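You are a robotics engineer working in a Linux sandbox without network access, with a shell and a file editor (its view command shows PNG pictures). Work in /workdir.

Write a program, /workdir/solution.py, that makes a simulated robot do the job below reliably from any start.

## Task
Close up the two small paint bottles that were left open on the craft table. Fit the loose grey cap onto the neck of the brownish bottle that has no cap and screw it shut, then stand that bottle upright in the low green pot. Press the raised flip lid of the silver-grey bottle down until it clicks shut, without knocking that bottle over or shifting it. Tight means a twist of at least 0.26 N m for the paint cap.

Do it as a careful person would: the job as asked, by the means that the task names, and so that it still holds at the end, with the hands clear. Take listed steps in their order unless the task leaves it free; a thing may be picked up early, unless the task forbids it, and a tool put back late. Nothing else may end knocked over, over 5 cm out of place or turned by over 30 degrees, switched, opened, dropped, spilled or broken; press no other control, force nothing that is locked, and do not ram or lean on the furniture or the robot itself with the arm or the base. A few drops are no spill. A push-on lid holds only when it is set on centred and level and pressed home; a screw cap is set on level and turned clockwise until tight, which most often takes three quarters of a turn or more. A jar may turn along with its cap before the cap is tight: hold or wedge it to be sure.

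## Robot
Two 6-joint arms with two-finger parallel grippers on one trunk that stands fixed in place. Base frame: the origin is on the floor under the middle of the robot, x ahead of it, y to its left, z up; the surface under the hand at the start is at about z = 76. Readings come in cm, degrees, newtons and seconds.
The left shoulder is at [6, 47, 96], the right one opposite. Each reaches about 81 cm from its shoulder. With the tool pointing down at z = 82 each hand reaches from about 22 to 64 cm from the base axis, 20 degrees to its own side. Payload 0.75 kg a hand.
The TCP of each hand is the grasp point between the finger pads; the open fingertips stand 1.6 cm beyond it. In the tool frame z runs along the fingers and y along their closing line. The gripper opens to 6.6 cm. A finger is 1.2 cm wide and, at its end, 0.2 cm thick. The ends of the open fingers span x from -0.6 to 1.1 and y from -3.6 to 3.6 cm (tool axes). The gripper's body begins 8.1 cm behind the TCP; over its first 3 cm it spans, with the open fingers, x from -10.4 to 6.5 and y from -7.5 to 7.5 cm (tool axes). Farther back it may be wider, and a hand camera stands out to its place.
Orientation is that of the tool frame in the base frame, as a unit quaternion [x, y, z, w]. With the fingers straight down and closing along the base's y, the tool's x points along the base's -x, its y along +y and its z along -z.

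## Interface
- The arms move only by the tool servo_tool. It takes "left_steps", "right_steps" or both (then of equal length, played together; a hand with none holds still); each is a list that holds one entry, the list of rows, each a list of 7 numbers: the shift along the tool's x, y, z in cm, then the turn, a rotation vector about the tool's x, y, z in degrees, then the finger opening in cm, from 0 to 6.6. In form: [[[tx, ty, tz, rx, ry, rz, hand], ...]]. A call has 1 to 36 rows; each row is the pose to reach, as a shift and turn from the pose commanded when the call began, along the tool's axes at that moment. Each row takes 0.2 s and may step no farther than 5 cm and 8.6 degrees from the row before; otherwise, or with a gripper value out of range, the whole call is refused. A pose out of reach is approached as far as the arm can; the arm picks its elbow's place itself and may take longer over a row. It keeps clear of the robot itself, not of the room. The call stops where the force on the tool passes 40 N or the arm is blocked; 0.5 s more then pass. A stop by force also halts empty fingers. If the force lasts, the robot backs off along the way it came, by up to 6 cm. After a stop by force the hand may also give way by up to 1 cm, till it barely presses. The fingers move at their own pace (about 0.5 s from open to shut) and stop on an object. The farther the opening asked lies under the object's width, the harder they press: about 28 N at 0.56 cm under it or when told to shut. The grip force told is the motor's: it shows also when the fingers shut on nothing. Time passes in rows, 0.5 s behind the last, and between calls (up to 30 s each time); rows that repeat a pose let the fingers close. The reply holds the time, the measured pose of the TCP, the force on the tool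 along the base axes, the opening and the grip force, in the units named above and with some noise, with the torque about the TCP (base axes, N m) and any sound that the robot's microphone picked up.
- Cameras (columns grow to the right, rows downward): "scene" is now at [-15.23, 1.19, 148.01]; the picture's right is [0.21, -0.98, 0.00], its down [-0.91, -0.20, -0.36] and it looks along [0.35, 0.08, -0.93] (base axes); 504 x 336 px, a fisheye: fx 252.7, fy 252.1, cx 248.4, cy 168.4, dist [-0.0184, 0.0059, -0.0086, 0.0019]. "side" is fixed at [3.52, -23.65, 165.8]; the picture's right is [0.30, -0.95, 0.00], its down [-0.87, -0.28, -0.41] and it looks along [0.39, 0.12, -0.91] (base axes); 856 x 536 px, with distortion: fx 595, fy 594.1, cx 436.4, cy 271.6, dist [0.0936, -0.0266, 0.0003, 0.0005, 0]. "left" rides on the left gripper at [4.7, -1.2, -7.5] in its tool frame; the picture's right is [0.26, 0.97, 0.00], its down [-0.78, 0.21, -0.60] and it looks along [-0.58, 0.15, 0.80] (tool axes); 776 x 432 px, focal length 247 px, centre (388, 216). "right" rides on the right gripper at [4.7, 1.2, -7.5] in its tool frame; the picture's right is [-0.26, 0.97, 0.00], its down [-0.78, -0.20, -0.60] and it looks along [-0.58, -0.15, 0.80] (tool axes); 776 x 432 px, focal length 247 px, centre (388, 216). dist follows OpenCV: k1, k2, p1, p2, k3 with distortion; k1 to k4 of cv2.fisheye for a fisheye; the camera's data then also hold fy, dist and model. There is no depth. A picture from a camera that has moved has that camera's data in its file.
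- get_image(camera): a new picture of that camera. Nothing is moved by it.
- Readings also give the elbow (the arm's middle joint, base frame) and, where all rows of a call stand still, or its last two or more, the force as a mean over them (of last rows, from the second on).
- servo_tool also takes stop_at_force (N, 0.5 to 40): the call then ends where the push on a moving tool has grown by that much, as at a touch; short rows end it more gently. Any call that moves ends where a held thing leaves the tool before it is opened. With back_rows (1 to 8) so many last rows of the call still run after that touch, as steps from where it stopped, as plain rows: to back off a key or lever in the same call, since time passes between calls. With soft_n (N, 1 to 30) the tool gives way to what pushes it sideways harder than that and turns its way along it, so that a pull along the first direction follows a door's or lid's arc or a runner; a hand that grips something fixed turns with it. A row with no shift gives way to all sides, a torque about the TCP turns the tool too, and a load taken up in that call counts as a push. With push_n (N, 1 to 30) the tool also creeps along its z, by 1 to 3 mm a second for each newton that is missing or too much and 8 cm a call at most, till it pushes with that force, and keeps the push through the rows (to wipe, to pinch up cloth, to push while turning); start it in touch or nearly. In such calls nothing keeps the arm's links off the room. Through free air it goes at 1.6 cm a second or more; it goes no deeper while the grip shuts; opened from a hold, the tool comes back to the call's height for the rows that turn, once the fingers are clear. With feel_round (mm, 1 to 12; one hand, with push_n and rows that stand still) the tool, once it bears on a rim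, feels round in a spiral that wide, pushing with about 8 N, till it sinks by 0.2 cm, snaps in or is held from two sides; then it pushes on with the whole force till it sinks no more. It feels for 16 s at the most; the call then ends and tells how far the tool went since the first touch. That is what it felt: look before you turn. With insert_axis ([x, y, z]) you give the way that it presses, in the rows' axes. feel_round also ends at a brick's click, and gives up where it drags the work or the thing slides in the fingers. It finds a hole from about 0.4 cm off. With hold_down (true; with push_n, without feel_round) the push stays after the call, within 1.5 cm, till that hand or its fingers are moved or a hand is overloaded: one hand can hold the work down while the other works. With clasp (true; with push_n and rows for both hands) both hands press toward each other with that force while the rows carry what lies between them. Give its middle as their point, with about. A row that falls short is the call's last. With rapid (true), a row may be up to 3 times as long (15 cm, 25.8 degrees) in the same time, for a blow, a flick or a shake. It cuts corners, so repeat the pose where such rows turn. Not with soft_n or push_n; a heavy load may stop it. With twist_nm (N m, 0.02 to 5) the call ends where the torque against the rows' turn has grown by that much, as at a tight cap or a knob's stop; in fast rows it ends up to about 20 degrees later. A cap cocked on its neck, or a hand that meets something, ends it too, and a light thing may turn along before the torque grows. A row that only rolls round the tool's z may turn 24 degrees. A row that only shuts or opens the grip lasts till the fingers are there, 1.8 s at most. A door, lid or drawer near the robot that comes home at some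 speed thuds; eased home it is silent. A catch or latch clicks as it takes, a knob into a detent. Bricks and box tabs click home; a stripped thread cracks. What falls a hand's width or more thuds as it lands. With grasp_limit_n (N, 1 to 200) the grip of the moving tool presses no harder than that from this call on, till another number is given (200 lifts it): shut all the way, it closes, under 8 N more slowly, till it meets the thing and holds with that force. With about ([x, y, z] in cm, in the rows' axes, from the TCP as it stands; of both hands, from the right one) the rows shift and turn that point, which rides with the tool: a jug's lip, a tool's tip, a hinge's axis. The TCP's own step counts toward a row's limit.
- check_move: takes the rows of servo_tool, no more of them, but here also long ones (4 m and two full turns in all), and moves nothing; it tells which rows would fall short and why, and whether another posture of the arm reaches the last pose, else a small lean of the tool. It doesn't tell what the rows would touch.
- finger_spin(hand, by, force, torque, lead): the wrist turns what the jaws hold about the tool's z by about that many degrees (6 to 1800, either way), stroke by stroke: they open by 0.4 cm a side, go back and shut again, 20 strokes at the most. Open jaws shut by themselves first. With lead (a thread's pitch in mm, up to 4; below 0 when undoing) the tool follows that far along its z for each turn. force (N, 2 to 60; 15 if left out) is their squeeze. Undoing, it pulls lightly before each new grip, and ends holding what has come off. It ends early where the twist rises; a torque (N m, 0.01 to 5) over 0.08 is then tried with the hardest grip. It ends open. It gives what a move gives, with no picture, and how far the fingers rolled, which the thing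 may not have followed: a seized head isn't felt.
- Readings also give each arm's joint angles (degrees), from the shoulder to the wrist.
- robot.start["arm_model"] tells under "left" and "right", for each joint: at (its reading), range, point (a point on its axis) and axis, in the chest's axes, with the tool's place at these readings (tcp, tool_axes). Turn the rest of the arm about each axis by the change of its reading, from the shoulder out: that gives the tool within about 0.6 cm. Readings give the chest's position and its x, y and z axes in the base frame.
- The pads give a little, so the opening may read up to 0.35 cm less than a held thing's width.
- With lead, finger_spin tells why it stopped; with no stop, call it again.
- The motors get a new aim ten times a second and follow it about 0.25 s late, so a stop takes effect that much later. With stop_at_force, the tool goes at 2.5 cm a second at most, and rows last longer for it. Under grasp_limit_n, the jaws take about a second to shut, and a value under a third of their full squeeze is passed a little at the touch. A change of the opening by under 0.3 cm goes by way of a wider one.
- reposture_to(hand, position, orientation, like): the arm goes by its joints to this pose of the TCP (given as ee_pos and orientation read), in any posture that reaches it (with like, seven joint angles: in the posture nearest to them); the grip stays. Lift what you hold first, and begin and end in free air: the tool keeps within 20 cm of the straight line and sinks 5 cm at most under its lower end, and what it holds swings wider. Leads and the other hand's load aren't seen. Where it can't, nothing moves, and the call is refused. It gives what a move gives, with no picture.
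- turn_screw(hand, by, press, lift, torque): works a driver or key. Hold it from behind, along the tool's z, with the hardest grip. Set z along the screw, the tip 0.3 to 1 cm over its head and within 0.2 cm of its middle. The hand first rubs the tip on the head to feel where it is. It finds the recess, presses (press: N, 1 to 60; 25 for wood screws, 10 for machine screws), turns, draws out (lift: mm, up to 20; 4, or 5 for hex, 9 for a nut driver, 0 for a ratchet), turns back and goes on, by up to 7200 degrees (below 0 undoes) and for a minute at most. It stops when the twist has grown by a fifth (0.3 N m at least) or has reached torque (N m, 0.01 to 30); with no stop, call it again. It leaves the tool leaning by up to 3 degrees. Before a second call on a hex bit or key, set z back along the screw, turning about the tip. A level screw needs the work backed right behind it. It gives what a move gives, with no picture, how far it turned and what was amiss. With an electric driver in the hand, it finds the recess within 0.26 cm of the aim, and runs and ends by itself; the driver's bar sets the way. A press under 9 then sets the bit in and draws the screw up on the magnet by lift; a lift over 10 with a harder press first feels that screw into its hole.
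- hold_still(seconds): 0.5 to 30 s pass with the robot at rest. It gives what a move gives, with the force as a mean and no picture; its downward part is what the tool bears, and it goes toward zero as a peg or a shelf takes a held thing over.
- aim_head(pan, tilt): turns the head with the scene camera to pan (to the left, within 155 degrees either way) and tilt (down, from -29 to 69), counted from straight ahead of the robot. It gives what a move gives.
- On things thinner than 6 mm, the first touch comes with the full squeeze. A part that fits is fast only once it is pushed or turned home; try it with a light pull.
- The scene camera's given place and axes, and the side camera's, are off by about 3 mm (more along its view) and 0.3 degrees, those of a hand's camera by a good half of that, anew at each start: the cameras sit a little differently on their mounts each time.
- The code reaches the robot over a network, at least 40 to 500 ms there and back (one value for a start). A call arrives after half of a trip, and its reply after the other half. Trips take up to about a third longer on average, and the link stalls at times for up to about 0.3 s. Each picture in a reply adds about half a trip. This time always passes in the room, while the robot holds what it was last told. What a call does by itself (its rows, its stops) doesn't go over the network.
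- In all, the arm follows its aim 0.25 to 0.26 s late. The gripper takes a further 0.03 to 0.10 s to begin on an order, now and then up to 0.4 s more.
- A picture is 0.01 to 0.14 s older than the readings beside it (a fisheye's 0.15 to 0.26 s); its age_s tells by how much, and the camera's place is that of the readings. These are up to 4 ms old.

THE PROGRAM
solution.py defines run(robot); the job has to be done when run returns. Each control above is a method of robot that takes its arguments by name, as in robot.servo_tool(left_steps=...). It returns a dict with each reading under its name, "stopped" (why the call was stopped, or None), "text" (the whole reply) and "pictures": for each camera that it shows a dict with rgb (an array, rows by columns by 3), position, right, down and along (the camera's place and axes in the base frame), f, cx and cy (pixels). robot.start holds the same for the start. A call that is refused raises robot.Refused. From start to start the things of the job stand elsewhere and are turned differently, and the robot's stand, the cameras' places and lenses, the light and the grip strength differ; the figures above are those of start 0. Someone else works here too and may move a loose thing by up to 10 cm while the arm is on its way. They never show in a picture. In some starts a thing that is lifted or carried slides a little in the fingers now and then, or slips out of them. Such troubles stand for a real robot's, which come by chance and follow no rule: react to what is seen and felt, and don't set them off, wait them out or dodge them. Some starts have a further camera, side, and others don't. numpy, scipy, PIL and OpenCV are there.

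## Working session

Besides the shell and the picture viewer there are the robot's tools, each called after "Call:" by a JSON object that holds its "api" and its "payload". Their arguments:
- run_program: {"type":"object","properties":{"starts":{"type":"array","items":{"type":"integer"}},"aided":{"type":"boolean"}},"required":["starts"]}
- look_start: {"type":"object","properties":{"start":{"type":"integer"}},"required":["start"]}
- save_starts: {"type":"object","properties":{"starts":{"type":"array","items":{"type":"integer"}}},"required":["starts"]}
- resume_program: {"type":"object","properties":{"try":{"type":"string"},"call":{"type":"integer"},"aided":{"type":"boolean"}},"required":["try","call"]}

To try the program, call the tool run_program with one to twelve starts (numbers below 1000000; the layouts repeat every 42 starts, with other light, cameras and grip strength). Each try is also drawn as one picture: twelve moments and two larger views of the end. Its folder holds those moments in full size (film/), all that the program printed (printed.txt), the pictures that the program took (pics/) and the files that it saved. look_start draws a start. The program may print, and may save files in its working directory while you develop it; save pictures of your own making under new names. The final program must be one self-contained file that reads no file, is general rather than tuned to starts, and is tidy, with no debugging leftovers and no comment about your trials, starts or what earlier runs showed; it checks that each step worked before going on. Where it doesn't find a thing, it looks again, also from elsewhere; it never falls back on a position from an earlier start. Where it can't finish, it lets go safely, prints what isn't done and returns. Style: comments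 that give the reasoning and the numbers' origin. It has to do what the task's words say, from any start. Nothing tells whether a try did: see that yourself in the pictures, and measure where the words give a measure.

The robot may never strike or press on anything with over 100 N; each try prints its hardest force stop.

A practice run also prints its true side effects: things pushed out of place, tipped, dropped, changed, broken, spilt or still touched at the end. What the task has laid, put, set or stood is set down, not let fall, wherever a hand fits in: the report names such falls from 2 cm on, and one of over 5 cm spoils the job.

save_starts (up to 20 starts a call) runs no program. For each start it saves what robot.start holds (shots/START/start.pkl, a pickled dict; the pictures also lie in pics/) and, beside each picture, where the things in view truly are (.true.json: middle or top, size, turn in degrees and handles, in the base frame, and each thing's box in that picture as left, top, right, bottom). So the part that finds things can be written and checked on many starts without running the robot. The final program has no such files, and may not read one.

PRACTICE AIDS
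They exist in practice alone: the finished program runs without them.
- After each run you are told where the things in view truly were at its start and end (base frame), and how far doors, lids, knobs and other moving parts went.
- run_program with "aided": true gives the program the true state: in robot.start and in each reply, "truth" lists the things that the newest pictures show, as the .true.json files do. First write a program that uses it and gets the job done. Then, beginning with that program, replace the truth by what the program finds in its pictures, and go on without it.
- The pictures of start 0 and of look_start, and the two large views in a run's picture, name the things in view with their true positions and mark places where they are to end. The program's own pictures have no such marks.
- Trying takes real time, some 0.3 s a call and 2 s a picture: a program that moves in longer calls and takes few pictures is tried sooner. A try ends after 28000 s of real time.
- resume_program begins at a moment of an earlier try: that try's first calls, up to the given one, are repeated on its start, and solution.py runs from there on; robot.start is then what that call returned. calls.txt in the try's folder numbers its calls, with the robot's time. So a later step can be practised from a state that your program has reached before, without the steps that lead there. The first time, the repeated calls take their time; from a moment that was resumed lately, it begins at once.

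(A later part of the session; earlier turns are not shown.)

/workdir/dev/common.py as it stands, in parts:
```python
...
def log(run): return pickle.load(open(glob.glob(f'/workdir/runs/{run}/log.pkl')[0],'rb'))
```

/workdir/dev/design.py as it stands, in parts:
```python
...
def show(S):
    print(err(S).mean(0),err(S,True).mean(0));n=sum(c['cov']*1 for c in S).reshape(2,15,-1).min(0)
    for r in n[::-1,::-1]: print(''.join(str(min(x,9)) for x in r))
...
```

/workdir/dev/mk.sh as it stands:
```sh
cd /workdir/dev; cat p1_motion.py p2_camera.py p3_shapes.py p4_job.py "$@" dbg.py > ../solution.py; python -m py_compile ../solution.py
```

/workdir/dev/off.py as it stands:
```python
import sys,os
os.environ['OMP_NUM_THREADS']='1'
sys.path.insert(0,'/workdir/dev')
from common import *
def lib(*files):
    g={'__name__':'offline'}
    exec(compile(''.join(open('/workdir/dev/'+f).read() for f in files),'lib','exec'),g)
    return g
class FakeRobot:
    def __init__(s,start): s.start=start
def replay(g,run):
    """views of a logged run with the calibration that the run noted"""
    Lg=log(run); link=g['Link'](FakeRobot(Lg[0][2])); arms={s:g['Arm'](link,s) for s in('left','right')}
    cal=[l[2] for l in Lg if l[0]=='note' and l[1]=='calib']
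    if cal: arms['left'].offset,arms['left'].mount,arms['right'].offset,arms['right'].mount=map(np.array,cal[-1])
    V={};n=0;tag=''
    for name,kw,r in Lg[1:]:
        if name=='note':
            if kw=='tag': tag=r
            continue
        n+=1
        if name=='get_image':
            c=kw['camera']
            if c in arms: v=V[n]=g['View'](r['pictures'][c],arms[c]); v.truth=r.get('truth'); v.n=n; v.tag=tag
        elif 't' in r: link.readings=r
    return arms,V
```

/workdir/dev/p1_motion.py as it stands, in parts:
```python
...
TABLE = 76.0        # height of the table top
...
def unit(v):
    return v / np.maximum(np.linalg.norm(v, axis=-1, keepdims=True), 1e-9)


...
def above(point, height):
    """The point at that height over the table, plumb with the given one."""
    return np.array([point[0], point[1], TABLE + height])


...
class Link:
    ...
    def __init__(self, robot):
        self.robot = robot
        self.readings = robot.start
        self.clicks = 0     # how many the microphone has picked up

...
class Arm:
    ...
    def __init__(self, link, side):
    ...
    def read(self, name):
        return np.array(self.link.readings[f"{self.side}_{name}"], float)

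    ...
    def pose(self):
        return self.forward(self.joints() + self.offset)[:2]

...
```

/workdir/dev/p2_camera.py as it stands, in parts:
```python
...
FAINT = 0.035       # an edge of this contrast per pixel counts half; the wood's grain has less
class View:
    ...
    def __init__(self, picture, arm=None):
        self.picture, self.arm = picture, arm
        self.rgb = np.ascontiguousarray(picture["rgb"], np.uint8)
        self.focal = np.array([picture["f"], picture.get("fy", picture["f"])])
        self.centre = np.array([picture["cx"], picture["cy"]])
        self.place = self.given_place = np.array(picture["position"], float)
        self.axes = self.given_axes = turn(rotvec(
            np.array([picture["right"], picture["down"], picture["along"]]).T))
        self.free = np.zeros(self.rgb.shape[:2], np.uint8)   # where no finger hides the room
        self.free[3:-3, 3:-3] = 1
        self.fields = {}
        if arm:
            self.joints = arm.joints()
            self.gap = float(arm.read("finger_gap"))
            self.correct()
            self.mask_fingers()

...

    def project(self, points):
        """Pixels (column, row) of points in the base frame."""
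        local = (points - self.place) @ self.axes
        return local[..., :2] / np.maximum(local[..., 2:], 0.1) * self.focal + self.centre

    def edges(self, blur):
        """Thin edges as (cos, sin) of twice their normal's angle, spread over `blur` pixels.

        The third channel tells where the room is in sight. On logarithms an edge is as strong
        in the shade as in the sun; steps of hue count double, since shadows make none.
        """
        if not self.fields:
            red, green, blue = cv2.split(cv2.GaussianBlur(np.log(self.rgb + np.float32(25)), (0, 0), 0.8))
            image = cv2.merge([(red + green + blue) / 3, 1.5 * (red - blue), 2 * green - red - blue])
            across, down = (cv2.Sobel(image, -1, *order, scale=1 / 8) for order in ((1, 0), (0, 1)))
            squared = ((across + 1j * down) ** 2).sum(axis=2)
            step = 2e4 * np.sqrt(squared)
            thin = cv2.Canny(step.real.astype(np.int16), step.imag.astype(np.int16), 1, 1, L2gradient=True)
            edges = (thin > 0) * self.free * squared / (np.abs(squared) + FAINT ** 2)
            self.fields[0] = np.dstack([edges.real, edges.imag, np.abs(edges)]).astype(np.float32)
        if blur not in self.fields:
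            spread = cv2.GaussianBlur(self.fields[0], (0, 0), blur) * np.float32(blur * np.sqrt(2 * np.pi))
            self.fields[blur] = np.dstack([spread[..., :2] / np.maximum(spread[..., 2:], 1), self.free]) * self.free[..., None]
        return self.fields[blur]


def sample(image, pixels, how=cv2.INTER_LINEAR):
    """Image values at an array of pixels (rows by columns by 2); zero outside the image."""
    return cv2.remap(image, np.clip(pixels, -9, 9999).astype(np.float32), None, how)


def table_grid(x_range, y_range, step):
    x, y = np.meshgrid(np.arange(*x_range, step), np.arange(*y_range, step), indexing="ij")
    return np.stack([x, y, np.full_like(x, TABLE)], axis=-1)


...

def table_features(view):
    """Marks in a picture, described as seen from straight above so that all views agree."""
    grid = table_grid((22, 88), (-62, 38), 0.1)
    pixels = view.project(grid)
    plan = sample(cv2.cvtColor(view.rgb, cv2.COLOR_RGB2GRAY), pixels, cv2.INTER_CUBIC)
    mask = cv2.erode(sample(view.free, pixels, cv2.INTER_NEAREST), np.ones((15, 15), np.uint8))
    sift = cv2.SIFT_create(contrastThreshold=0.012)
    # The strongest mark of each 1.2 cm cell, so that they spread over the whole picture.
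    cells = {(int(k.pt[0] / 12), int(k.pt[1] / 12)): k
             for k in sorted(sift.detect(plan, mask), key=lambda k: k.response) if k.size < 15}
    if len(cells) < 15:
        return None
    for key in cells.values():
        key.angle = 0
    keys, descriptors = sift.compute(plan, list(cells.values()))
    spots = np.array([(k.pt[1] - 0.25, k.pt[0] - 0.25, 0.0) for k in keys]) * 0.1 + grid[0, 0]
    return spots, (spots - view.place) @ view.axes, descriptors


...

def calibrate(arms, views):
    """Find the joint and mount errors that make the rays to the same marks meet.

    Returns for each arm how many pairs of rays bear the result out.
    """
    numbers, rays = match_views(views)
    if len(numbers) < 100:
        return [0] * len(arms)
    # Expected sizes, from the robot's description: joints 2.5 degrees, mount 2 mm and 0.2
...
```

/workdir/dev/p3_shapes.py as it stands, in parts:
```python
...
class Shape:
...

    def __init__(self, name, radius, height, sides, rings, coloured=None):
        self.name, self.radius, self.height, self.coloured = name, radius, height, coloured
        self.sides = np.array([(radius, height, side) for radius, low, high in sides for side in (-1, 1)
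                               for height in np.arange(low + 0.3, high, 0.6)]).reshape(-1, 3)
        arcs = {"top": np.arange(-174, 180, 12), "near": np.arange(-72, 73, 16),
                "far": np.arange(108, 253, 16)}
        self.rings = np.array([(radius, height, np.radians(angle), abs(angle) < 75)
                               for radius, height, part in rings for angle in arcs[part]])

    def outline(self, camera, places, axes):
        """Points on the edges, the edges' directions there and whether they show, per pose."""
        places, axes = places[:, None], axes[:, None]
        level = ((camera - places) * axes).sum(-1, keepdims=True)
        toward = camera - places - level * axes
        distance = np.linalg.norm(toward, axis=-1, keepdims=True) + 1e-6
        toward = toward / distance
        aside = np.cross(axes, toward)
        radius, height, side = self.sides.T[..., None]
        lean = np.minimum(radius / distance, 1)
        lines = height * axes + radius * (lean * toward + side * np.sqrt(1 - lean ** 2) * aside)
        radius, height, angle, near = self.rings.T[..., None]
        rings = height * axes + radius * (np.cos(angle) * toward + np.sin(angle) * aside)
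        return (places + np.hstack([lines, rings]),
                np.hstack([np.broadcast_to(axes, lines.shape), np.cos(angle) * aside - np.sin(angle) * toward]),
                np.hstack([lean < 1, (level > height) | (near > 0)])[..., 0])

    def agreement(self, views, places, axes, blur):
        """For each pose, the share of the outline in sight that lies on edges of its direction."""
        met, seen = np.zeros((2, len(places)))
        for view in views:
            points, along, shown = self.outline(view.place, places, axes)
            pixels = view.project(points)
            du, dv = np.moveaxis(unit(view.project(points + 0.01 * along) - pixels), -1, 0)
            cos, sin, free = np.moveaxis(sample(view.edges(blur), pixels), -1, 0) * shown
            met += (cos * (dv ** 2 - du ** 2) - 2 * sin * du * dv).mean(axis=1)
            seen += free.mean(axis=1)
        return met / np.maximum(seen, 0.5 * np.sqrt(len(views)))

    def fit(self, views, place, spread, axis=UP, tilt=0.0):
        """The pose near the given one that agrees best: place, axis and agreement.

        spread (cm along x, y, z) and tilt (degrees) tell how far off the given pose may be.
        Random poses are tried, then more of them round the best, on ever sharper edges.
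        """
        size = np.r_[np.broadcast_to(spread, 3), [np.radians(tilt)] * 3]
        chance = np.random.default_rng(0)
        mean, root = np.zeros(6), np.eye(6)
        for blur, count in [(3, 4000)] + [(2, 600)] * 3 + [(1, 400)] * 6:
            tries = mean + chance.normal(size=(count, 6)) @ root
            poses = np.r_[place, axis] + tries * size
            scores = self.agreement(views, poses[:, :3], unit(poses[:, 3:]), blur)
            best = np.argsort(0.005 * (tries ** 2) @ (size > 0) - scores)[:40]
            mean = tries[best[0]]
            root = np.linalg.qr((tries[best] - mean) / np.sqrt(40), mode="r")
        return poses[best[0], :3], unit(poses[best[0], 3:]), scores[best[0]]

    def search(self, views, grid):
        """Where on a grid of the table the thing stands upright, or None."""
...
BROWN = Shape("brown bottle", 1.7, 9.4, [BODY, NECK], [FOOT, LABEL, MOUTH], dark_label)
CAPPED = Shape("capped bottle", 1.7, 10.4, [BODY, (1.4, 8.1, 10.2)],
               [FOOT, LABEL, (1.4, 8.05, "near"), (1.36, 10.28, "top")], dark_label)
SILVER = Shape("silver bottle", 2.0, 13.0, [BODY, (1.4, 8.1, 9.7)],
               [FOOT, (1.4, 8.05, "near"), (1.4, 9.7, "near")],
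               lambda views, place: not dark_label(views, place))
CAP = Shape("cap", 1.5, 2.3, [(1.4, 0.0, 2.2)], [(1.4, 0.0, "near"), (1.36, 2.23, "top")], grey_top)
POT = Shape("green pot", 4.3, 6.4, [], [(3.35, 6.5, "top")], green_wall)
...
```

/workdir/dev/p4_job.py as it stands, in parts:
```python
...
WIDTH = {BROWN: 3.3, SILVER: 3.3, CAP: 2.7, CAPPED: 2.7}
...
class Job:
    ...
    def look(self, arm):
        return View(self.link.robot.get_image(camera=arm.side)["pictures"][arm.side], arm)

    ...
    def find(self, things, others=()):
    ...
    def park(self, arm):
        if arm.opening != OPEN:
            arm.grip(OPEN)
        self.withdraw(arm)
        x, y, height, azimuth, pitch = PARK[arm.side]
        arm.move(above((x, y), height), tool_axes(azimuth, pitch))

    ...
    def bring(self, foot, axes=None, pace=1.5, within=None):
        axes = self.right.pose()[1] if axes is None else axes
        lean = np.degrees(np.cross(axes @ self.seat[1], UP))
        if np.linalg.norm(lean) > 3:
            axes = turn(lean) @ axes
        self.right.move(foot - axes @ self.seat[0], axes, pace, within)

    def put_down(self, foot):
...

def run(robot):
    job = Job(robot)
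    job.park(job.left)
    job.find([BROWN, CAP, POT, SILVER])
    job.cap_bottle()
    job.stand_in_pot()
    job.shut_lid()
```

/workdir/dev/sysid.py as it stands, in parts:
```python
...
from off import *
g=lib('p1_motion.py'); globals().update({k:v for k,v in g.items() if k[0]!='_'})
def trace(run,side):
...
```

```bash
cd /workdir && for s in 6 7 8 9 10 11 12 13; do tail -n 2 runs/016_start$s/dbg.txt | cut -c1-150; done; dmesg 2>/dev/null | tail -5; cat dev/common.py; cat > /tmp/mem.py <<'E'
import sys,resource,time
sys.path.insert(0,'/workdir/dev')
from off import *
def rss(t): print(t, resource.getrusage(resource.RUSAGE_SELF).ru_maxrss//1024,'MB', round(time.process_time(),1))
g=lib('p1_motion.py','p2_camera.py','p3_shapes.py'); rss('lib')
arms,V=replay(g,'015_start5'); rss('replay')
views=list(V.values())[:20]
print(g['calibrate']([arms['left'],arms['right']],views)); rss('cal')
for s in 'BROWN CAP POT SILVER'.split():
    print(g[s].search(views,g['table_grid']((25, 61), (-58, 21), 0.3))); rss(s)
E
python /tmp/mem.py
```

```text
FIT brown bottle 20 [46.96  4.29 76.08] d [ 0.06 -0.11  0.08] score 0.45
FIT brown bottle 20 [ 34.32 -41.81  76.06] d [ 0.02 -0.01  0.06] score 0.15
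FIT brown bottle 20 [47.09  4.62 75.74] d [ 0.19  0.22 -0.26] score 0.45
FIT brown bottle 20 [ 37.33 -40.33  75.87] d [ 0.03 -0.03 -0.13] score 0.13
FIT brown bottle 20 [46.92  3.88 76.15] d [0.02 0.08 0.15] score 0.42
FIT brown bottle 20 [ 37.59 -57.78  75.84] d [-0.01 -0.08 -0.16] score 0.11
FIT brown bottle 20 [46.91  4.16 76.  ] d [ 0.01  0.06 -0.  ] score 0.43
FIT brown bottle 20 [ 37.69 -57.61  76.01] d [0.09 0.09 0.01] score 0.12
FIT brown bottle 20 [46.75  4.08 75.92] d [ 0.15 -0.02 -0.08] score 0.41
FIT brown bottle 20 [ 36.97 -38.58  76.15] d [-0.03 -0.08  0.15] score 0.1
FIT brown bottle 20 [52.05  4.41 76.08] d [0.05 0.01 0.08] score 0.38
FIT brown bottle 20 [ 35.52 -41.47  75.95] d [ 0.02  0.03 -0.05] score 0.12
FIT brown bottle 20 [47.01  3.43 76.15] d [-0.19 -0.07  0.15] score 0.46
FIT brown bottle 20 [ 37.28 -58.05  75.92] d [-0.02 -0.05 -0.08] score 0.17
FIT brown bottle 20 [47.23  3.46 76.11] d [ 0.03 -0.04  0.11] score 0.44
FIT brown bottle 20 [ 37.32 -58.06  76.11] d [ 0.02 -0.06  0.11] score 0.14
import json,pickle,glob,numpy as np,os
def load(s):
    d=pickle.load(open(f'/workdir/shots/{s}/start.pkl','rb'))
    T=[]
    for f in glob.glob(f'/workdir/shots/{s}/pics/*.true.json'):
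        T+=json.load(open(f))['things']
    return d,T
def pick(T):
    o={}
    for t in T:
        n=t['name']
        if n=='paint cap': o['cap' if t['centre'][2]<t['foot_top_z'][0]+1 and not any(abs(u.get('centre',[0,0])[0]-t['centre'][0])<.5 and abs(u.get('centre',[0,0])[1]-t['centre'][1])<.5 and u['name']=='silver paint bottle' for u in T) else 'scap']=t
        elif n=='water pot': o['pot' if 'centre' in t else 'potin']=t
        elif n=='silver paint bottle': o['silver']=t
        elif n=='silver bottle flip lid': o['lid']=t
        elif n.endswith('paint bottle'): o['brown']=t
        elif n.endswith('flip lid'): o['caplid']=t
    return o
from scipy.spatial.transform import Rotation as Rot
from scipy.optimize import least_squares
import itertools
np.set_printoptions(precision=2,suppress=True,linewidth=170)
def camR(p): return np.array([p['right'],p['down'],p['along']]).T
def truepose(p,things,W=776,H=432):
    R0=camR(p);c0=np.array(p['position'])
    L=[t for t in things if 'box' in t and len(t.get('size',[]))==3 and t.get('tilt',1)==0]
    def res(x):
        R=Rot.from_rotvec(x[:3]).as_matrix()@R0;c=c0+x[3:];r=[]
        for t in L:
            P=np.array(list(itertools.product([-.5,.5],repeat=3)))*t['size']
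            P=Rot.from_euler('z',t['yaw'],degrees=True).apply(P)+t['centre']
            q=(P-c)@R
            u=q[:,:2]/q[:,2:]*p['f']+[p['cx'],p['cy']]
            b=np.r_[u.min(0),u.max(0)];B=np.array(t['box'])
            ok=(B>1)&(B<np.array([W,H,W,H])-2)
            r+=list((b-B)[ok])
        return np.array(r+list(x[3:]*.1))
    s=least_squares(res,np.zeros(6),loss='soft_l1')
    return s.x,np.median(abs(s.fun)),len(s.fun)
import cv2
def proj(p,P,R=None,c=None):
    R=camR(p) if R is None else R;c=np.array(p['position']) if c is None else c
    q=(P-c)@R;z=np.maximum(q[...,2],1e-3);x,y=q[...,0]/z,q[...,1]/z
    if p.get('model')=='fisheye':
        r=np.hypot(x,y)+1e-9;t=np.arctan(r);k=p['dist'];s=t*(1+k[0]*t**2+k[1]*t**4+k[2]*t**6+k[3]*t**8)/r;x,y=x*s,y*s
    elif p.get('model')=='radial':
        r=x*x+y*y;k=p['dist'];s=1+k[0]*r+k[1]*r*r;x,y=x*s+2*k[2]*x*y+k[3]*(r+2*x*x),y*s+k[2]*(r+2*y*y)+2*k[3]*x*y
    return np.stack([x*p['f']+p['cx'],y*p.get('fy',p['f'])+p['cy']],-1)
def ortho(p,box,res,z=76,R=None,c=None):
    X,Y=np.meshgrid(np.arange(box[1],box[0],-res),np.arange(box[3],box[2],-res),indexing='ij')
    u=proj(p,np.stack([X,Y,X*0+z],-1),R,c).astype('f')
    return cv2.remap(p['rgb'],u[...,0],u[...,1],cv2.INTER_CUBIC)
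def pics(run):
    L=pickle.load(open(glob.glob(f'/workdir/runs/{run}*/log.pkl')[0],'rb'))
    return [(l[1],l[2]['pictures'][l[1]]) for l in L if l[0]=='pic']
J=[0,1,3,4,5,6]
class Kin:
    def __init__(s,m):
        s.q0=np.array(m['at'])[J];s.pt=np.array(m['point'])[J]+[0,0,96];s.ax=np.array(m['axis'])[J];s.ax/=np.linalg.norm(s.ax,axis=1)[:,None]
        s.p=np.array(m['tcp'])+[0,0,96];s.R=Rot.from_matrix(np.array(m['tool_axes']).T).as_matrix()
    def fk(s,q):
        R=np.eye(3);t=np.zeros(3);A=[];P=[]
        Rs=Rot.from_rotvec(s.ax*np.radians(q-s.q0)[:,None]).as_matrix()
        for a,p,r in zip(s.ax,s.pt,Rs):
            A.append(R@a);P.append(R@p+t);t=t+R@(p-r@p);R=R@r
        p=R@s.p+t;A=np.array(A)
        return p,R@s.R,np.vstack([np.cross(A,p-np.array(P)).T,A.T])
    def ik(s,p,R,q):
        q=np.array(q,float)
        for i in range(30):
            a,b,Jm=s.fk(q);e=np.r_[p-a,Rot.from_matrix(R@b.T).as_rotvec()]
            q+=np.clip(np.degrees(np.linalg.solve(Jm,e)),-15,15)
            if abs(e).max()<1e-4:break
        return q
def log(run): return pickle.load(open(glob.glob(f'/workdir/runs/{run}/log.pkl')[0],'rb'))
lib 91 MB 0.5
replay 157 MB 0.6
[3897, 10379]
cal 347 MB 17.3
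[45.73 -5.78 76.24]
BROWN 596 MB 37.0
[ 47.16 -21.35  76.35]
CAP 596 MB 47.4
[ 42.9  -41.73  76.44]
POT 596 MB 54.1
[46.9   4.65 76.21]
SILVER 596 MB 69.0
```

```bash
cd /workdir/dev && rm -rf ../runs/016_* && python - <<'E'
import re
s=open('p2_camera.py').read()
a=s.index('    def project(self, points):'); b=s.index('def sample(')
new='''    def project(self, points):
        """Pixels (column, row) of points in the base frame."""
        local = (points - self.place) @ self.axes
        return local[..., :2] / np.maximum(local[..., 2:], 0.1) * self.focal + self.centre

    @cached_property
    def edge_maps(self):
        """Thin edges as (cos, sin) of twice their normal's angle, spread over 1, 2 and 3 pixels.

        On logarithms an edge is as strong in the shade as in the sun; steps of hue count
        double, since shadows make none. The maps are kept in bytes to save memory.
        """
        logs = cv2.GaussianBlur(np.log(self.rgb + np.float32(25)), (0, 0), 0.8)
        red, green, blue = cv2.split(logs)
        image = cv2.merge([(red + green + blue) / 3, 1.5 * (red - blue), 2 * green - red - blue])
        across, down = (cv2.Sobel(image, -1, *order, scale=1 / 8) for order in ((1, 0), (0, 1)))
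        squared = ((across + 1j * down) ** 2).sum(axis=2)
        step = 2e4 * np.sqrt(squared)
        thin = cv2.Canny(np.int16(step.real), np.int16(step.imag), 1, 1, L2gradient=True)
        edges = (thin > 0) * self.free * squared / (np.abs(squared) + FAINT ** 2)
        edges = np.dstack([edges.real, edges.imag, np.abs(edges)]).astype(np.float32)
        maps = {}
        for blur in (1, 2, 3):
            spread = cv2.GaussianBlur(edges, (0, 0), blur) * blur * np.sqrt(2 * np.pi)
            spread = spread / np.maximum(spread[..., 2:], 1) * [1, 1, 0]
            maps[blur] = np.uint8(np.rint(127 * (spread + 1))) * self.free[..., None]
        return maps

    def edges_at(self, pixels, blur):
        """The edge map's cos and sin at these pixels, and whether the room is in sight there."""
        cos, sin, free = cv2.split(sample(self.edge_maps[blur], pixels) / np.float32(127))
        return cos - free, sin - free, free


'''
s=s[:a]+new+s[b:]
s=s.replace("        self.fields = {}\n","")
open('p2_camera.py','w').write(s)
s=open('p1_motion.py').read()
s="from functools import cached_property\n\n"+s
open('p1_motion.py','w').write(s)

s=open('p3_shapes.py').read()
a=s.index('    def __init__(self, name, radius'); b=s.index('    def fit(self')
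new='''    def __init__(self, name, radius, height, sides, rings, coloured=None):
        self.name, self.radius, self.height, self.coloured = name, radius, height, coloured
        arcs = {"top": range(-174, 180, 12), "near": range(-72, 73, 16), "far": range(108, 253, 16)}
        # Points on the edges: radius, height, angle from the side facing the camera, on a ring?
        points = [(radius, height, angle, False) for radius, low, high in sides
                  for angle in (-90, 90) for height in np.arange(low + 0.3, high, 0.6)]
        points += [(radius, height, angle, True) for radius, height, part in rings
                   for angle in arcs[part]]
        radii, self.heights, angles, ring = np.float32(points).T
        cos, sin = np.cos(np.radians(angles)), np.sin(np.radians(angles))
        self.in_front = (np.abs(angles) < 75) | (ring == 0)
        # Both in the terms of `frame` in agreement. From close by, the outline of a cylinder
        # lies nearer to the camera than its axis, by the radius squared over the distance.
        self.points = np.array([radii * cos, radii * sin, self.heights,
                                radii ** 2 * (1 - ring), np.ones_like(ring)])
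        self.directions = np.array([-sin * ring, cos * ring, 1 - ring])

    def agreement(self, views, places, axes, blur):
        """For each pose, the share of the outline in sight that lies on edges of its direction."""
        met, seen = np.zeros((2, len(places)))
        for view in views:
            foot = (places - view.place) @ view.axes
            axis = np.broadcast_to(axes @ view.axes, foot.shape)
            level = -(foot * axis).sum(1, keepdims=True)
            toward = -foot - level * axis
            distance = np.maximum(np.linalg.norm(toward, axis=1, keepdims=True), self.radius)
            toward = unit(toward)
            frame = np.float32([toward, np.cross(axis, toward), axis, toward / distance, foot]).T
            x, y, z = frame.copy() @ self.points
            dx, dy, dz = frame[..., :3].copy() @ self.directions
            u, v = x / np.maximum(z, 0.1), y / np.maximum(z, 0.1)
            du, dv = dx - u * dz, dy - v * dz
            cos, sin, free = view.edges_at(view.pixels(u, v), blur)
            shown = self.in_front | (level > self.heights)
            along = (cos * (dv * dv - du * du) - 2 * sin * du * dv) / (du * du + dv * dv + 1e-9)
            met += (along * shown).mean(axis=1)
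            seen += (free * shown).mean(axis=1)
        return met / np.maximum(seen, 0.5 * np.sqrt(len(views)))

'''
s=s[:a]+new+s[b:]
open('p3_shapes.py','w').write(s)
s=open('p2_camera.py').read()
s=s.replace('''        self.focal = np.array([picture["f"], picture.get("fy", picture["f"])])
        self.centre = np.array([picture["cx"], picture["cy"]])
''','''        self.lens = [float(picture.get(key, picture["f"])) for key in ("f", "fy", "cx", "cy")]
''')
s=s.replace('''    def project(self, points):
        """Pixels (column, row) of points in the base frame."""
        local = (points - self.place) @ self.axes
        return local[..., :2] / np.maximum(local[..., 2:], 0.1) * self.focal + self.centre
''','''    def pixels(self, u, v):
        """Pixels (column, row) of the rays with these slopes to the right and downward."""
        fx, fy, cx, cy = self.lens
        return np.stack([fx * u + cx, fy * v + cy], axis=-1)

    def project(self, points):
        """Pixels of points in the base frame."""
        x, y, z = np.moveaxis((points - self.place) @ self.axes, -1, 0)
        return self.pixels(x / np.maximum(z, 0.1), y / np.maximum(z, 0.1))
''')
open('p2_camera.py','w').write(s)
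E
python /tmp/mem.py; cat > /tmp/refit.py <<'E'
import sys
sys.path.insert(0,'/workdir/dev')
from off import *
g=lib('p1_motion.py','p2_camera.py','p3_shapes.py')
S={v.name:v for v in g.values() if type(v).__name__=='Shape'}
run=sys.argv[1]
arms,V=replay(g,run)
n=0;last=None
for name,kw,r in log(run)[1:]:
    if name!='note':
        n+=1
        if n in V: last=V[n]
    elif kw=='fit' and r[1]==1:
        p,a,s=S[r[0]].fit([last],r[2],r[3],r[4],r[5])
        print(n,r[0],p-r[6][0],round(s,2),round(r[6][2],2))
E
python /tmp/refit.py 015_start5
```

```text
lib 92 MB 0.4
replay 158 MB 0.5
[3897, 10379]
cal 351 MB 13.9
[45.73 -5.78 76.24]
BROWN 351 MB 18.1
[ 47.16 -21.35  76.36]
CAP 351 MB 20.1
[ 43.   -41.74  76.4 ]
POT 351 MB 21.8
[46.9   4.65 76.21]
SILVER 351 MB 24.4
45 brown bottle [ 0.   -0.    0.01] 0.68 0.68
47 brown bottle [ 0.05  0.04 -0.05] 0.67 0.68
58 brown bottle [ 0.15  0.09 -0.06] 0.74 0.77
64 brown bottle [ 0.01  0.01 -0.02] 0.71 0.7
67 brown bottle [ 0.   -0.03 -0.02] 0.63 0.63
69 brown bottle [ 0.02 -0.03  0.  ] 0.68 0.68
71 brown bottle [-0.03 -0.01 -0.01] 0.5 0.49
75 cap [ 0.03 -0.01 -0.09] 0.69 0.71
77 cap [-0.    0.    0.01] 0.7 0.75
82 cap [-0.    0.    0.01] 0.86 0.86
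82 bottle's neck [-0.   -0.   -0.02] 0.69 0.72
91 cap [ 0.02 -0.01 -0.03] 0.72 0.74
100 cap [ 0.02 -0.01 -0.03] 0.69 0.75
108 cap [ 0.   -0.01 -0.01] 0.74 0.78
128 capped bottle [ 0.06 -0.03 -0.23] 0.61 0.69
130 capped bottle [ 0.06 -0.02 -0.21] 0.63 0.71
135 capped bottle [ 0.06 -0.02 -0.14] 0.72 0.83
137 capped bottle [ 0.09 -0.03 -0.12] 0.71 0.72
137 green pot [ 0.01  0.   -0.  ] 0.52 0.52
141 capped bottle [ 0.09 -0.03 -0.14] 0.72 0.77
149 silver bottle [ 0.02 -0.02  0.01] 0.6 0.61
151 silver bottle [ 0.01 -0.02 -0.  ] 0.49 0.49
153 silver bottle [ 0.03 -0.01 -0.01] 0.56 0.56
161 silver bottle [ 0.06  0.06 -0.02] 0.48 0.47
175 silver bottle [ 0.01 -0.01 -0.  ] 0.46 0.46
```

```bash
cd /workdir/dev && python - <<'E'
s=open('p3_shapes.py').read()
s=s.replace("radii ** 2 * (1 - ring), np","radii ** 2 / 2 * (1 - ring), np")
s=s.replace('''From close by, the outline of a cylinder
        # lies nearer to the camera than its axis, by the radius squared over the distance.''','''From close by, a cylinder looks as
        # wide as if it stood nearer by its radius squared over twice the distance.''')
open('p3_shapes.py','w').write(s)
E
python /tmp/refit.py 015_start5 | tail -18; cat > /tmp/prof.py <<'E'
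import sys,cProfile,pstats,resource
sys.path.insert(0,'/workdir/dev')
from off import *
g=lib('p1_motion.py','p2_camera.py','p3_shapes.py')
arms,V=replay(g,'015_start5')
views=list(V.values())[:20]
def rss(t): print(t, resource.getrusage(resource.RUSAGE_SELF).ru_maxrss//1024,'MB')
rss(0);g['table_features'](views[0]);rss(1)
cProfile.run("g['calibrate']([arms['left'],arms['right']],views)",'/tmp/p')
pstats.Stats('/tmp/p').sort_stats('cumtime').print_stats(10)
E
python /tmp/prof.py | cut -c1-150 | grep -v '^$'
```

```text
75 cap [-0.01  0.01  0.  ] 0.72 0.71
77 cap [-0.01  0.    0.03] 0.75 0.75
82 cap [-0.  0. -0.] 0.86 0.86
82 bottle's neck [-0.   -0.03 -0.05] 0.7 0.72
91 cap [ 0.02 -0.01 -0.03] 0.72 0.74
100 cap [ 0.  0. -0.] 0.74 0.75
108 cap [-0. -0. -0.] 0.78 0.78
128 capped bottle [ 0.01 -0.   -0.03] 0.7 0.69
130 capped bottle [ 0.01  0.   -0.02] 0.71 0.71
135 capped bottle [-0.01 -0.01 -0.  ] 0.83 0.83
137 capped bottle [-0.  0. -0.] 0.71 0.72
137 green pot [ 0.01  0.   -0.  ] 0.52 0.52
141 capped bottle [-0.   -0.01  0.  ] 0.75 0.77
149 silver bottle [ 0.06 -0.05 -0.05] 0.6 0.61
151 silver bottle [-0.06  0.05 -0.02] 0.49 0.49
153 silver bottle [ 0.11 -0.15 -0.05] 0.53 0.56
161 silver bottle [-0.23 -0.26  0.2 ] 0.46 0.47
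175 silver bottle [-0.02 -0.05  0.03] 0.47 0.46
0 158 MB
1 336 MB
Wed Dec 23 00:38:04 2026    /tmp/p
         955839 function calls (955765 primitive calls) in 12.067 seconds
   Ordered by: cumulative time
   List reduced from 207 to 10 due to restriction <10>
   ncalls  tottime  percall  cumtime  percall filename:lineno(function)
        1    0.000    0.000   12.067   12.067 {built-in method builtins.exec}
        1    0.000    0.000   12.067   12.067 <string>:1(<module>)
        1    0.086    0.086   12.066   12.066 lib:369(calibrate)
        1    0.075    0.075   10.405   10.405 lib:337(match_views)
       20    0.054    0.003    5.512    0.276 lib:318(table_features)
      190    3.920    0.021    3.920    0.021 {method 'knnMatch' of 'cv2.DescriptorMatcher' objects}
       20    2.736    0.137    2.736    0.137 {method 'detect' of 'cv2.Feature2D' objects}
       20    2.034    0.102    2.034    0.102 {method 'compute' of 'cv2.Feature2D' objects}
     2620    0.045    0.000    0.872    0.000 lib:245(true_pose)
      188    0.870    0.005    0.870    0.005 {findHomography}
```

```bash
cd /workdir/dev && python - <<'E'
s=open('p4_job.py').read()
a=s.index('def run(robot):')
s=s[:a].rstrip()+'''

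    def let_go(self):
        if self.load and abs(self.right.read("finger_gap") - WIDTH[self.load]) < 0.6:
            place, axes = self.right.pose()
            self.bring(above(self.at[self.load], (place + axes @ self.seat[0])[2] - TABLE))
            self.put_down(self.at[self.load])
        self.load = None
        self.park(self.right)
        self.park(self.left)


def run(robot):
    job = Job(robot)
    job.park(job.left)
    job.find([BROWN, CAP, POT, SILVER])
    for step, things in ((job.cap_bottle, [BROWN, CAP, POT, SILVER]), (job.stand_in_pot, [CAPPED, POT, SILVER]), (job.shut_lid, [POT, SILVER])):
        for _ in range(3):
            try:
                step()
                break
            except Trouble as trouble:
                print(trouble)
                job.look(job.right)
                job.let_go()
                job.find(things)
'''
open('p4_job.py','w').write(s)
E
sh mk.sh
```

```text
(no output)
```

Call:
{"api": "run_program", "payload": {"starts": [6,7,8,9], "aided": true}}

```text
start 6: the program ran to its end; ended at 383 s after 181 calls; force stops 0; side effects: none; picture: runs/018_start6/film.png
truly, at the start (base frame, cm): stone taupe paint bottle middle [45.5, -7.8, 80.7], turned 30.0 degrees; water pot top [43.5, -34.9, 76.4], turned 77.0 degrees; silver bottle flip lid middle [48.2, 3.6, 87.2], turned to 70.0 degrees (shut 0.0, open 150.0); paint cap middle [47.0, 4.0, 84.9], turned 180.0 degrees; silver paint bottle middle [47.0, 4.0, 80.7], turned 180.0 degrees; stone taupe bottle flip lid middle [47.0, -22.0, 78.0], turned to -0.0 degrees (shut 0.0, open 150.0); paint cap middle [47.0, -22.0, 76.8], turned 180.0 degrees; water pot middle [43.5, -34.9, 79.2], turned 77.0 degrees; flat paintbrush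 middle [57.8, -14.7, 77.2], turned 0.0 degrees
truly, at the end (base frame, cm): stone taupe paint bottle middle [43.5, -35.8, 81.1], turned 33.0 degrees; water pot top [43.5, -34.9, 76.4], turned 77.0 degrees; silver bottle flip lid middle [47.1, 3.9, 86.0], turned to -0.0 degrees (shut 0.0, open 150.0); stone taupe bottle flip lid middle [43.5, -35.7, 86.4], turned to -0.0 degrees (shut 0.0, open 150.0); paint cap middle [43.5, -35.8, 85.3], turned 172.0 degrees; water pot middle [43.5, -34.9, 79.2], turned 77.0 degrees; paint cap middle [47.2, 3.9, 84.9], turned 180.0 degrees; red paint dish middle [45.0, -58.0, 77.3], turned 180.0 degrees; silver paint bottle middle [47.2, 3.9, 80.7], turned 180.0 degrees; fine paintbrush middle [33.0, -68.3, 76.4], turned -89.0 degrees; blue paint dish middle [45.0, -66.5, 77.3], turned 180.0 degrees; wide paintbrush middle [37.0, -68.3, 76.4], turned -89.0 degrees; blank canvas middle [63.0, -51.0, 76.8], turned -92.0 degrees; flat paintbrush middle [57.8, -14.7, 77.2], turned 0.0 degrees; tea biscuit middle [67.5, 23.8, 79.2], turned 177.0 degrees; tea biscuit middle [68.2, 22.2, 79.0], turned 177.0 degrees
truly, parts that move: silver bottle flip lid turns from 0 (shut) to 150 (open) degrees: 70 at the start, -0 to 70 on the way, -0 at the end; stone taupe bottle flip lid turns from 0 (shut) to 150 (open) degrees: -0 at the start, -0 to 0.2 on the way, -0 at the end; raw sienna bottle flip lid turns from 0 (shut) to 150 (open) degrees: 0 at the start, 0 to 0 on the way, 0 at the end; snow white bottle flip lid turns from 0 (shut) to 150 (open) degrees: -0 at the start, -0 to -0 on the way, -0 at the end; ivory bottle flip lid turns from 0 (shut) to 150 (open) degrees: -0 at the start, -0 to -0 on the way, -0 at the end

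start 7: the program ran to its end; ended at 427 s after 188 calls; force stops 0; side effects: none; picture: runs/018_start7/film.png
truly, at the start (base frame, cm): stone taupe paint bottle middle [47.1, -5.6, 80.7], turned 158.0 degrees; water pot top [38.4, -41.2, 76.4], turned -13.0 degrees; silver bottle flip lid middle [48.2, 3.6, 87.2], turned to 70.0 degrees (shut 0.0, open 150.0); paint cap middle [47.0, 4.0, 84.9], turned 180.0 degrees; silver paint bottle middle [47.0, 4.0, 80.7], turned 180.0 degrees; stone taupe bottle flip lid middle [47.0, -22.0, 78.0], turned to -0.0 degrees (shut 0.0, open 150.0); paint cap middle [47.0, -22.0, 76.8], turned 180.0 degrees; water pot middle [38.4, -41.2, 79.2], turned -13.0 degrees; flat paintbrush middle [57.8, -14.7, 77.2], turned 0.0 degrees; clay heart middle [64.4, -6.6, 77.4], turned 180.0 degrees; tea biscuit middle [67.5, 23.8, 79.2], turned 177.0 degrees; tea biscuit middle [68.2, 22.2, 79.0], turned 177.0 degrees; grape middle [70.4, 18.3, 79.9], turned 180.0 degrees; grape middle [71.7, 16.6, 80.7], turned 180.0 degrees; grape middle [72.5, 19.2, 82.2], turned 180.0 degrees; grape middle [71.4, 19.9, 80.6], turned 180.0 degrees
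truly, at the end (base frame, cm): stone taupe paint bottle middle [38.6, -40.0, 81.1], turned 158.0 degrees; water pot top [38.4, -41.1, 76.4], turned -12.0 degrees; silver bottle flip lid middle [47.1, 4.0, 86.0], turned to -0.0 degrees (shut 0.0, open 150.0); stone taupe bottle flip lid middle [38.6, -40.0, 86.4], turned to -0.0 degrees (shut 0.0, open 150.0); paint cap middle [38.6, -40.0, 85.3], turned 171.0 degrees; water pot middle [38.4, -41.1, 79.2], turned -12.0 degrees; paint cap middle [47.1, 3.9, 84.9], turned 180.0 degrees; red paint dish middle [45.0, -58.0, 77.3], turned 180.0 degrees; silver paint bottle middle [47.1, 3.9, 80.7], turned 180.0 degrees; fine paintbrush middle [33.0, -68.3, 76.4], turned -89.0 degrees; blue paint dish middle [45.0, -66.5, 77.3], turned 180.0 degrees; wide paintbrush middle [37.0, -68.3, 76.4], turned -89.0 degrees; blank canvas middle [63.0, -51.0, 76.8], turned -92.0 degrees; flat paintbrush middle [57.8, -14.7, 77.2], turned 0.0 degrees; tea biscuit middle [67.5, 23.8, 79.2], turned 177.0 degrees; tea biscuit middle [68.2, 22.2, 79.0], turned 177.0 degrees
truly, parts that move: silver bottle flip lid turns from 0 (shut) to 150 (open) degrees: 70 at the start, -0 to 70 on the way, -0 at the end; stone taupe bottle flip lid turns from 0 (shut) to 150 (open) degrees: -0 at the start, -0 to 1.2 on the way, -0 at the end; raw sienna bottle flip lid turns from 0 (shut) to 150 (open) degrees: 0 at the start, 0 to 0 on the way, 0 at the end; snow white bottle flip lid turns from 0 (shut) to 150 (open) degrees: -0 at the start, -0 to -0 on the way, -0 at the end; ivory bottle flip lid turns from 0 (shut) to 150 (open) degrees: -0 at the start, -0 to -0 on the way, -0 at the end

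start 8: the program ran to its end; ended at 392 s after 191 calls; force stops 0; side effects: none; picture: runs/018_start8/film.png
truly, at the start (base frame, cm): stone taupe paint bottle middle [44.9, -12.1, 80.7], turned -122.0 degrees; water pot top [35.2, -33.6, 76.4], turned 173.0 degrees; silver bottle flip lid middle [48.2, 3.6, 87.2], turned to 70.0 degrees (shut 0.0, open 150.0); paint cap middle [47.0, 4.0, 84.9], turned 180.0 degrees; silver paint bottle middle [47.0, 4.0, 80.7], turned 180.0 degrees; water pot middle [35.2, -33.6, 79.2], turned 173.0 degrees; stone taupe bottle flip lid middle [47.0, -22.0, 78.0], turned to -0.0 degrees (shut 0.0, open 150.0); paint cap middle [47.0, -22.0, 76.8], turned 180.0 degrees; flat paintbrush middle [57.8, -14.7, 77.2], turned 0.0 degrees; clay heart middle [64.4, -6.6, 77.4], turned 180.0 degrees; tea biscuit middle [67.5, 23.8, 79.2], turned 177.0 degrees; tea biscuit middle [68.2, 22.2, 79.0], turned 177.0 degrees; grape middle [70.4, 18.3, 79.9], turned 180.0 degrees; grape middle [71.7, 16.6, 80.7], turned 180.0 degrees; grape middle [72.5, 19.2, 82.2], turned 180.0 degrees; grape middle [71.4, 19.9, 80.6], turned 180.0 degrees
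truly, at the end (base frame, cm): stone taupe paint bottle middle [35.5, -33.8, 81.1], turned -128.0 degrees; water pot top [35.2, -33.6, 76.4], turned 173.0 degrees; silver bottle flip lid middle [47.1, 4.1, 86.0], turned to -0.0 degrees (shut 0.0, open 150.0); stone taupe bottle flip lid middle [35.5, -33.8, 86.4], turned to -0.0 degrees (shut 0.0, open 150.0); paint cap middle [35.5, -33.8, 85.3], turned 166.0 degrees; water pot middle [35.2, -33.6, 79.2], turned 173.0 degrees; paint cap middle [47.1, 4.1, 84.9], turned -179.0 degrees; red paint dish middle [45.0, -58.0, 77.3], turned 180.0 degrees; silver paint bottle middle [47.1, 4.1, 80.7], turned -179.0 degrees; fine paintbrush middle [33.0, -68.3, 76.4], turned -89.0 degrees; blue paint dish middle [45.0, -66.5, 77.3], turned 180.0 degrees; wide paintbrush middle [37.0, -68.3, 76.4], turned -89.0 degrees; blank canvas middle [63.0, -51.0, 76.8], turned -92.0 degrees; flat paintbrush middle [57.8, -14.7, 77.2], turned 0.0 degrees; tea biscuit middle [68.2, 22.2, 79.0], turned 177.0 degrees; yellow paint dish middle [45.0, -75.0, 77.3], turned 180.0 degrees
truly, parts that move: silver bottle flip lid turns from 0 (shut) to 150 (open) degrees: 70 at the start, -0 to 70 on the way, -0 at the end; stone taupe bottle flip lid turns from 0 (shut) to 150 (open) degrees: -0 at the start, -0 to 1.2 on the way, -0 at the end; raw sienna bottle flip lid turns from 0 (shut) to 150 (open) degrees: 0 at the start, 0 to 0 on the way, 0 at the end; snow white bottle flip lid turns from 0 (shut) to 150 (open) degrees: -0 at the start, -0 to -0 on the way, -0 at the end

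start 9: the program ran to its end; ended at 405 s after 205 calls; force stops 0; side effects: none; picture: runs/018_start9/film.png
truly, at the start (base frame, cm): stone taupe paint bottle middle [44.7, -8.4, 80.7], turned 2.0 degrees; water pot top [35.9, -30.6, 76.4], turned -116.0 degrees; silver bottle flip lid middle [48.2, 3.6, 87.2], turned to 70.0 degrees (shut 0.0, open 150.0); water pot middle [35.9, -30.6, 79.2], turned -116.0 degrees; stone taupe bottle flip lid middle [47.0, -22.0, 78.0], turned to -0.0 degrees (shut 0.0, open 150.0); paint cap middle [47.0, -22.0, 76.8], turned 180.0 degrees; paint cap middle [47.0, 4.0, 84.9], turned 180.0 degrees; silver paint bottle middle [47.0, 4.0, 80.7], turned 180.0 degrees; flat paintbrush middle [57.8, -14.7, 77.2], turned 0.0 degrees; clay flower middle [69.9, -16.9, 78.9], turned 180.0 degrees; clay heart middle [64.4, -6.6, 77.4], turned 180.0 degrees; red paint dish middle [45.0, -58.0, 77.3], turned 180.0 degrees; blank canvas middle [63.0, -51.0, 76.8], turned -92.0 degrees
truly, at the end (base frame, cm): stone taupe paint bottle middle [36.0, -30.8, 81.1], turned -32.0 degrees; water pot top [35.9, -30.6, 76.4], turned -116.0 degrees; silver bottle flip lid middle [46.8, 3.9, 86.0], turned to -0.0 degrees (shut 0.0, open 150.0); stone taupe bottle flip lid middle [36.0, -30.8, 86.4], turned to -0.0 degrees (shut 0.0, open 150.0); paint cap middle [36.0, -30.8, 85.3], turned 131.0 degrees; water pot middle [35.9, -30.6, 79.2], turned -116.0 degrees; paint cap middle [46.9, 3.8, 84.9], turned 179.0 degrees; red paint dish middle [45.0, -58.0, 77.3], turned 180.0 degrees; silver paint bottle middle [46.9, 3.8, 80.7], turned 179.0 degrees; fine paintbrush middle [33.0, -68.3, 76.4], turned -89.0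 degrees; blue paint dish middle [45.0, -66.5, 77.3], turned 180.0 degrees; wide paintbrush middle [37.0, -68.3, 76.4], turned -89.0 degrees; blank canvas middle [63.0, -51.0, 76.8], turned -92.0 degrees; flat paintbrush middle [57.8, -14.7, 77.2], turned 0.0 degrees; tea biscuit middle [68.2, 22.2, 79.0], turned 177.0 degrees; yellow paint dish middle [45.0, -75.0, 77.3], turned 180.0 degrees
truly, parts that move: silver bottle flip lid turns from 0 (shut) to 150 (open) degrees: 70 at the start, -0 to 70 on the way, -0 at the end; stone taupe bottle flip lid turns from 0 (shut) to 150 (open) degrees: -0 at the start, -0 to 1.2 on the way, -0 at the end; ivory bottle flip lid turns from 0 (shut) to 150 (open) degrees: -0 at the start, -0 to -0 on the way, -0 at the end; raw sienna bottle flip lid turns from 0 (shut) to 150 (open) degrees: 0 at the start, 0 to 0 on the way, 0 at the end; snow white bottle flip lid turns from 0 (shut) to 150 (open) degrees: -0 at the start, -0 to -0 on the way, -0 at the end
```

```bash
cd /workdir && for s in 6 7 8 9; do echo == $s; sed -n '/>> stand_in_pot/,/>> shut_lid/p' runs/018_start$s/dbg.txt | grep -v FIT| tail -8 | head -4| cut -c1-220; tail -1 runs/018_start$s/dbg.txt; done; grep -n "pic right" runs/018_start7/dbg.txt | tail -4 | cut -c1-60; cat dev/mont.py
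```

```text
== 6
  #144 r p [44.05, -35.13, 87.02] q6 16.2 F [7.6, 3.0, -1.0] Tz -0.02 g 2.66 24.4    brown=[[43.8,-35.1,81.7],31.0,0] cap=[[43.8,-35.1,85.9],170.0,0]
  #145 r p [43.77, -35.22, 86.5] q6 16.2 F [-7.7, -2.9, -4.0] Tz 0.03 g 2.66 23.4    brown=[[43.5,-35.2,81.2],31.0,0] cap=[[43.5,-35.2,85.4],170.0,0]
  #146 r p [43.81, -35.23, 86.57] q6 16.4 F [1.1, -0.6, -0.4] Tz -0.02 g 6.55 0.0    brown=[[43.5,-35.8,81.1],33.0,0] cap=[[43.5,-35.8,85.3],172.0,0]
  #147 r p [43.97, -35.18, 92.96] q6 16.3 F [6.4, 2.0, -1.5] Tz 0.03 g 6.55 0.1    
cpu 39.94
== 7
  #156 r p [38.74, -41.55, 87.14] q6 9.2 F [2.8, 0.9, -1.8] Tz 0.03 g 2.64 32.8    brown=[[38.7,-41.3,81.8],159.0,0] cap=[[38.7,-41.3,86.0],172.0,0]
  #157 r p [38.64, -41.65, 86.41] q6 9.0 F [6.0, 1.9, -0.7] Tz 0.02 g 2.64 33.0    brown=[[38.7,-41.4,81.1],159.0,0] cap=[[38.7,-41.4,85.3],173.0,0]
  #158 r p [38.65, -41.68, 86.41] q6 8.9 F [0.7, -0.4, 1.1] Tz -0.01 g 6.6 0.0    brown=[[38.6,-40.0,81.1],158.0,0] pot=[[38.4,-41.1,79.2],-12.0,0] cap=[[38.6,-40.0,85.3],171.0,0]
  #159 r p [38.44, -41.8, 93.25] q6 9.0 F [-2.4, -1.4, -1.8] Tz 0.0 g 6.6 0.1    
cpu 35.19
== 8
  #152 r p [35.48, -33.42, 87.34] q6 29.0 F [-1.4, -0.3, -1.9] Tz 0.01 g 2.66 31.9    brown=[[35.5,-33.7,81.8],-128.0,1] cap=[[35.5,-33.6,86.0],166.0,1]
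  #153 r p [35.58, -33.5, 86.68] q6 28.8 F [5.2, 2.8, 5.0] Tz 0.04 g 2.66 31.9    brown=[[35.5,-33.8,81.1],-128.0,1] cap=[[35.6,-33.7,85.3],166.0,1]
  #154 r p [35.6, -33.46, 86.69] q6 28.7 F [-1.8, -0.1, -0.3] Tz 0.03 g 6.55 0.1    brown=[[35.5,-33.8,81.1],-128.0,0] cap=[[35.5,-33.8,85.3],166.0,0]
  #155 r p [35.71, -33.48, 92.72] q6 28.8 F [-0.2, 0.4, -3.1] Tz -0.01 g 6.55 0.0    
cpu 39.55
== 9
  #167 r p [36.2, -30.79, 87.55] q6 28.5 F [-2.5, -2.5, -3.7] Tz 0.04 g 2.77 27.7    brown=[[36.1,-30.8,81.7],-32.0,0] cap=[[36.1,-30.8,85.9],131.0,0]
  #168 r p [36.25, -30.74, 86.91] q6 28.6 F [-1.1, -1.3, -0.8] Tz 0.04 g 2.77 28.1    brown=[[36.1,-30.8,81.1],-32.0,1] cap=[[36.1,-30.8,85.3],131.0,1]
  #169 r p [36.26, -30.72, 86.93] q6 28.6 F [-1.3, -2.2, -0.9] Tz 0.01 g 6.58 0.0    brown=[[36.0,-30.8,81.1],-32.0,0] cap=[[36.0,-30.8,85.3],131.0,0]
  #170 r p [36.26, -30.67, 93.27] q6 28.8 F [8.1, 4.1, 2.8] Tz 0.02 g 6.58 0.0    
cpu 40.3
208:  #155 pic right 
214:  #160 pic right 
232:  #172 pic right 
244:  #182 pic right 
import sys,cv2,numpy as np
# mont.py out cols width file[:x0,y0,x1,y1] ...
out,cols,w=sys.argv[1],int(sys.argv[2]),int(sys.argv[3])
ims=[]
for a in sys.argv[4:]:
    f,*c=a.split(':');im=cv2.imread(f)
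    if c:
        x0,y0,x1,y1=map(int,c[0].split(','));im=im[y0:y1,x0:x1]
    im=cv2.resize(im,(w,int(im.shape[0]*w/im.shape[1])),interpolation=cv2.INTER_CUBIC if w>im.shape[1] else cv2.INTER_AREA)
    p=f.split('/');lab=p[-1][:-4]+' '+''.join(q for q in p if 'start' in q)
    cv2.putText(im,lab,(3,14),0,.5,(0,255,0),1);ims.append(im)
h=max(i.shape[0] for i in ims)
ims=[np.pad(i,((0,h-i.shape[0]),(0,0),(0,0))) for i in ims]
while len(ims)%cols: ims.append(ims[0]*0)
cv2.imwrite(out,np.vstack([np.hstack(ims[i:i+cols]) for i in range(0,len(ims),cols)]))
```

```bash
cd /workdir && cat > dev/show.py <<'E'
# show.py RUN cols width n[:x0,y0,x1,y1] ...   pictures by dbg call number -> /tmp/m.png
import sys
sys.path.insert(0,'/workdir/dev')
from common import *
cols,w=int(sys.argv[1]),int(sys.argv[2]);ims=[];P={}
for a in sys.argv[3:]:
    if 'start' in a:
        run=a;P=[None]+[l for l in log(a)[1:] if l[0]!='note'];continue
    n,*c=a.split(':');l=P[int(n)];im=np.ascontiguousarray(l[2]['pictures'][l[1]['camera']]['rgb'][...,::-1])
    if c:
        x0,y0,x1,y1=map(int,c[0].split(','));im=im[y0:y1,x0:x1]
    im=cv2.resize(im,(w,int(im.shape[0]*w/im.shape[1])),interpolation=cv2.INTER_CUBIC if w>im.shape[1] else cv2.INTER_AREA)
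    cv2.putText(im,run+' #'+n,(3,14),0,.5,(0,255,0),1);ims.append(im)
h=max(i.shape[0] for i in ims)
ims=[np.pad(i,((0,h-i.shape[0]),(0,0),(0,0))) for i in ims]
while len(ims)%cols: ims.append(ims[0]*0)
cv2.imwrite('/tmp/m.png',np.vstack([np.hstack(ims[i:i+cols]) for i in range(0,len(ims),cols)]))
E
python dev/show.py 2 700 018_start7 155 160
```

```text
(no output)
```

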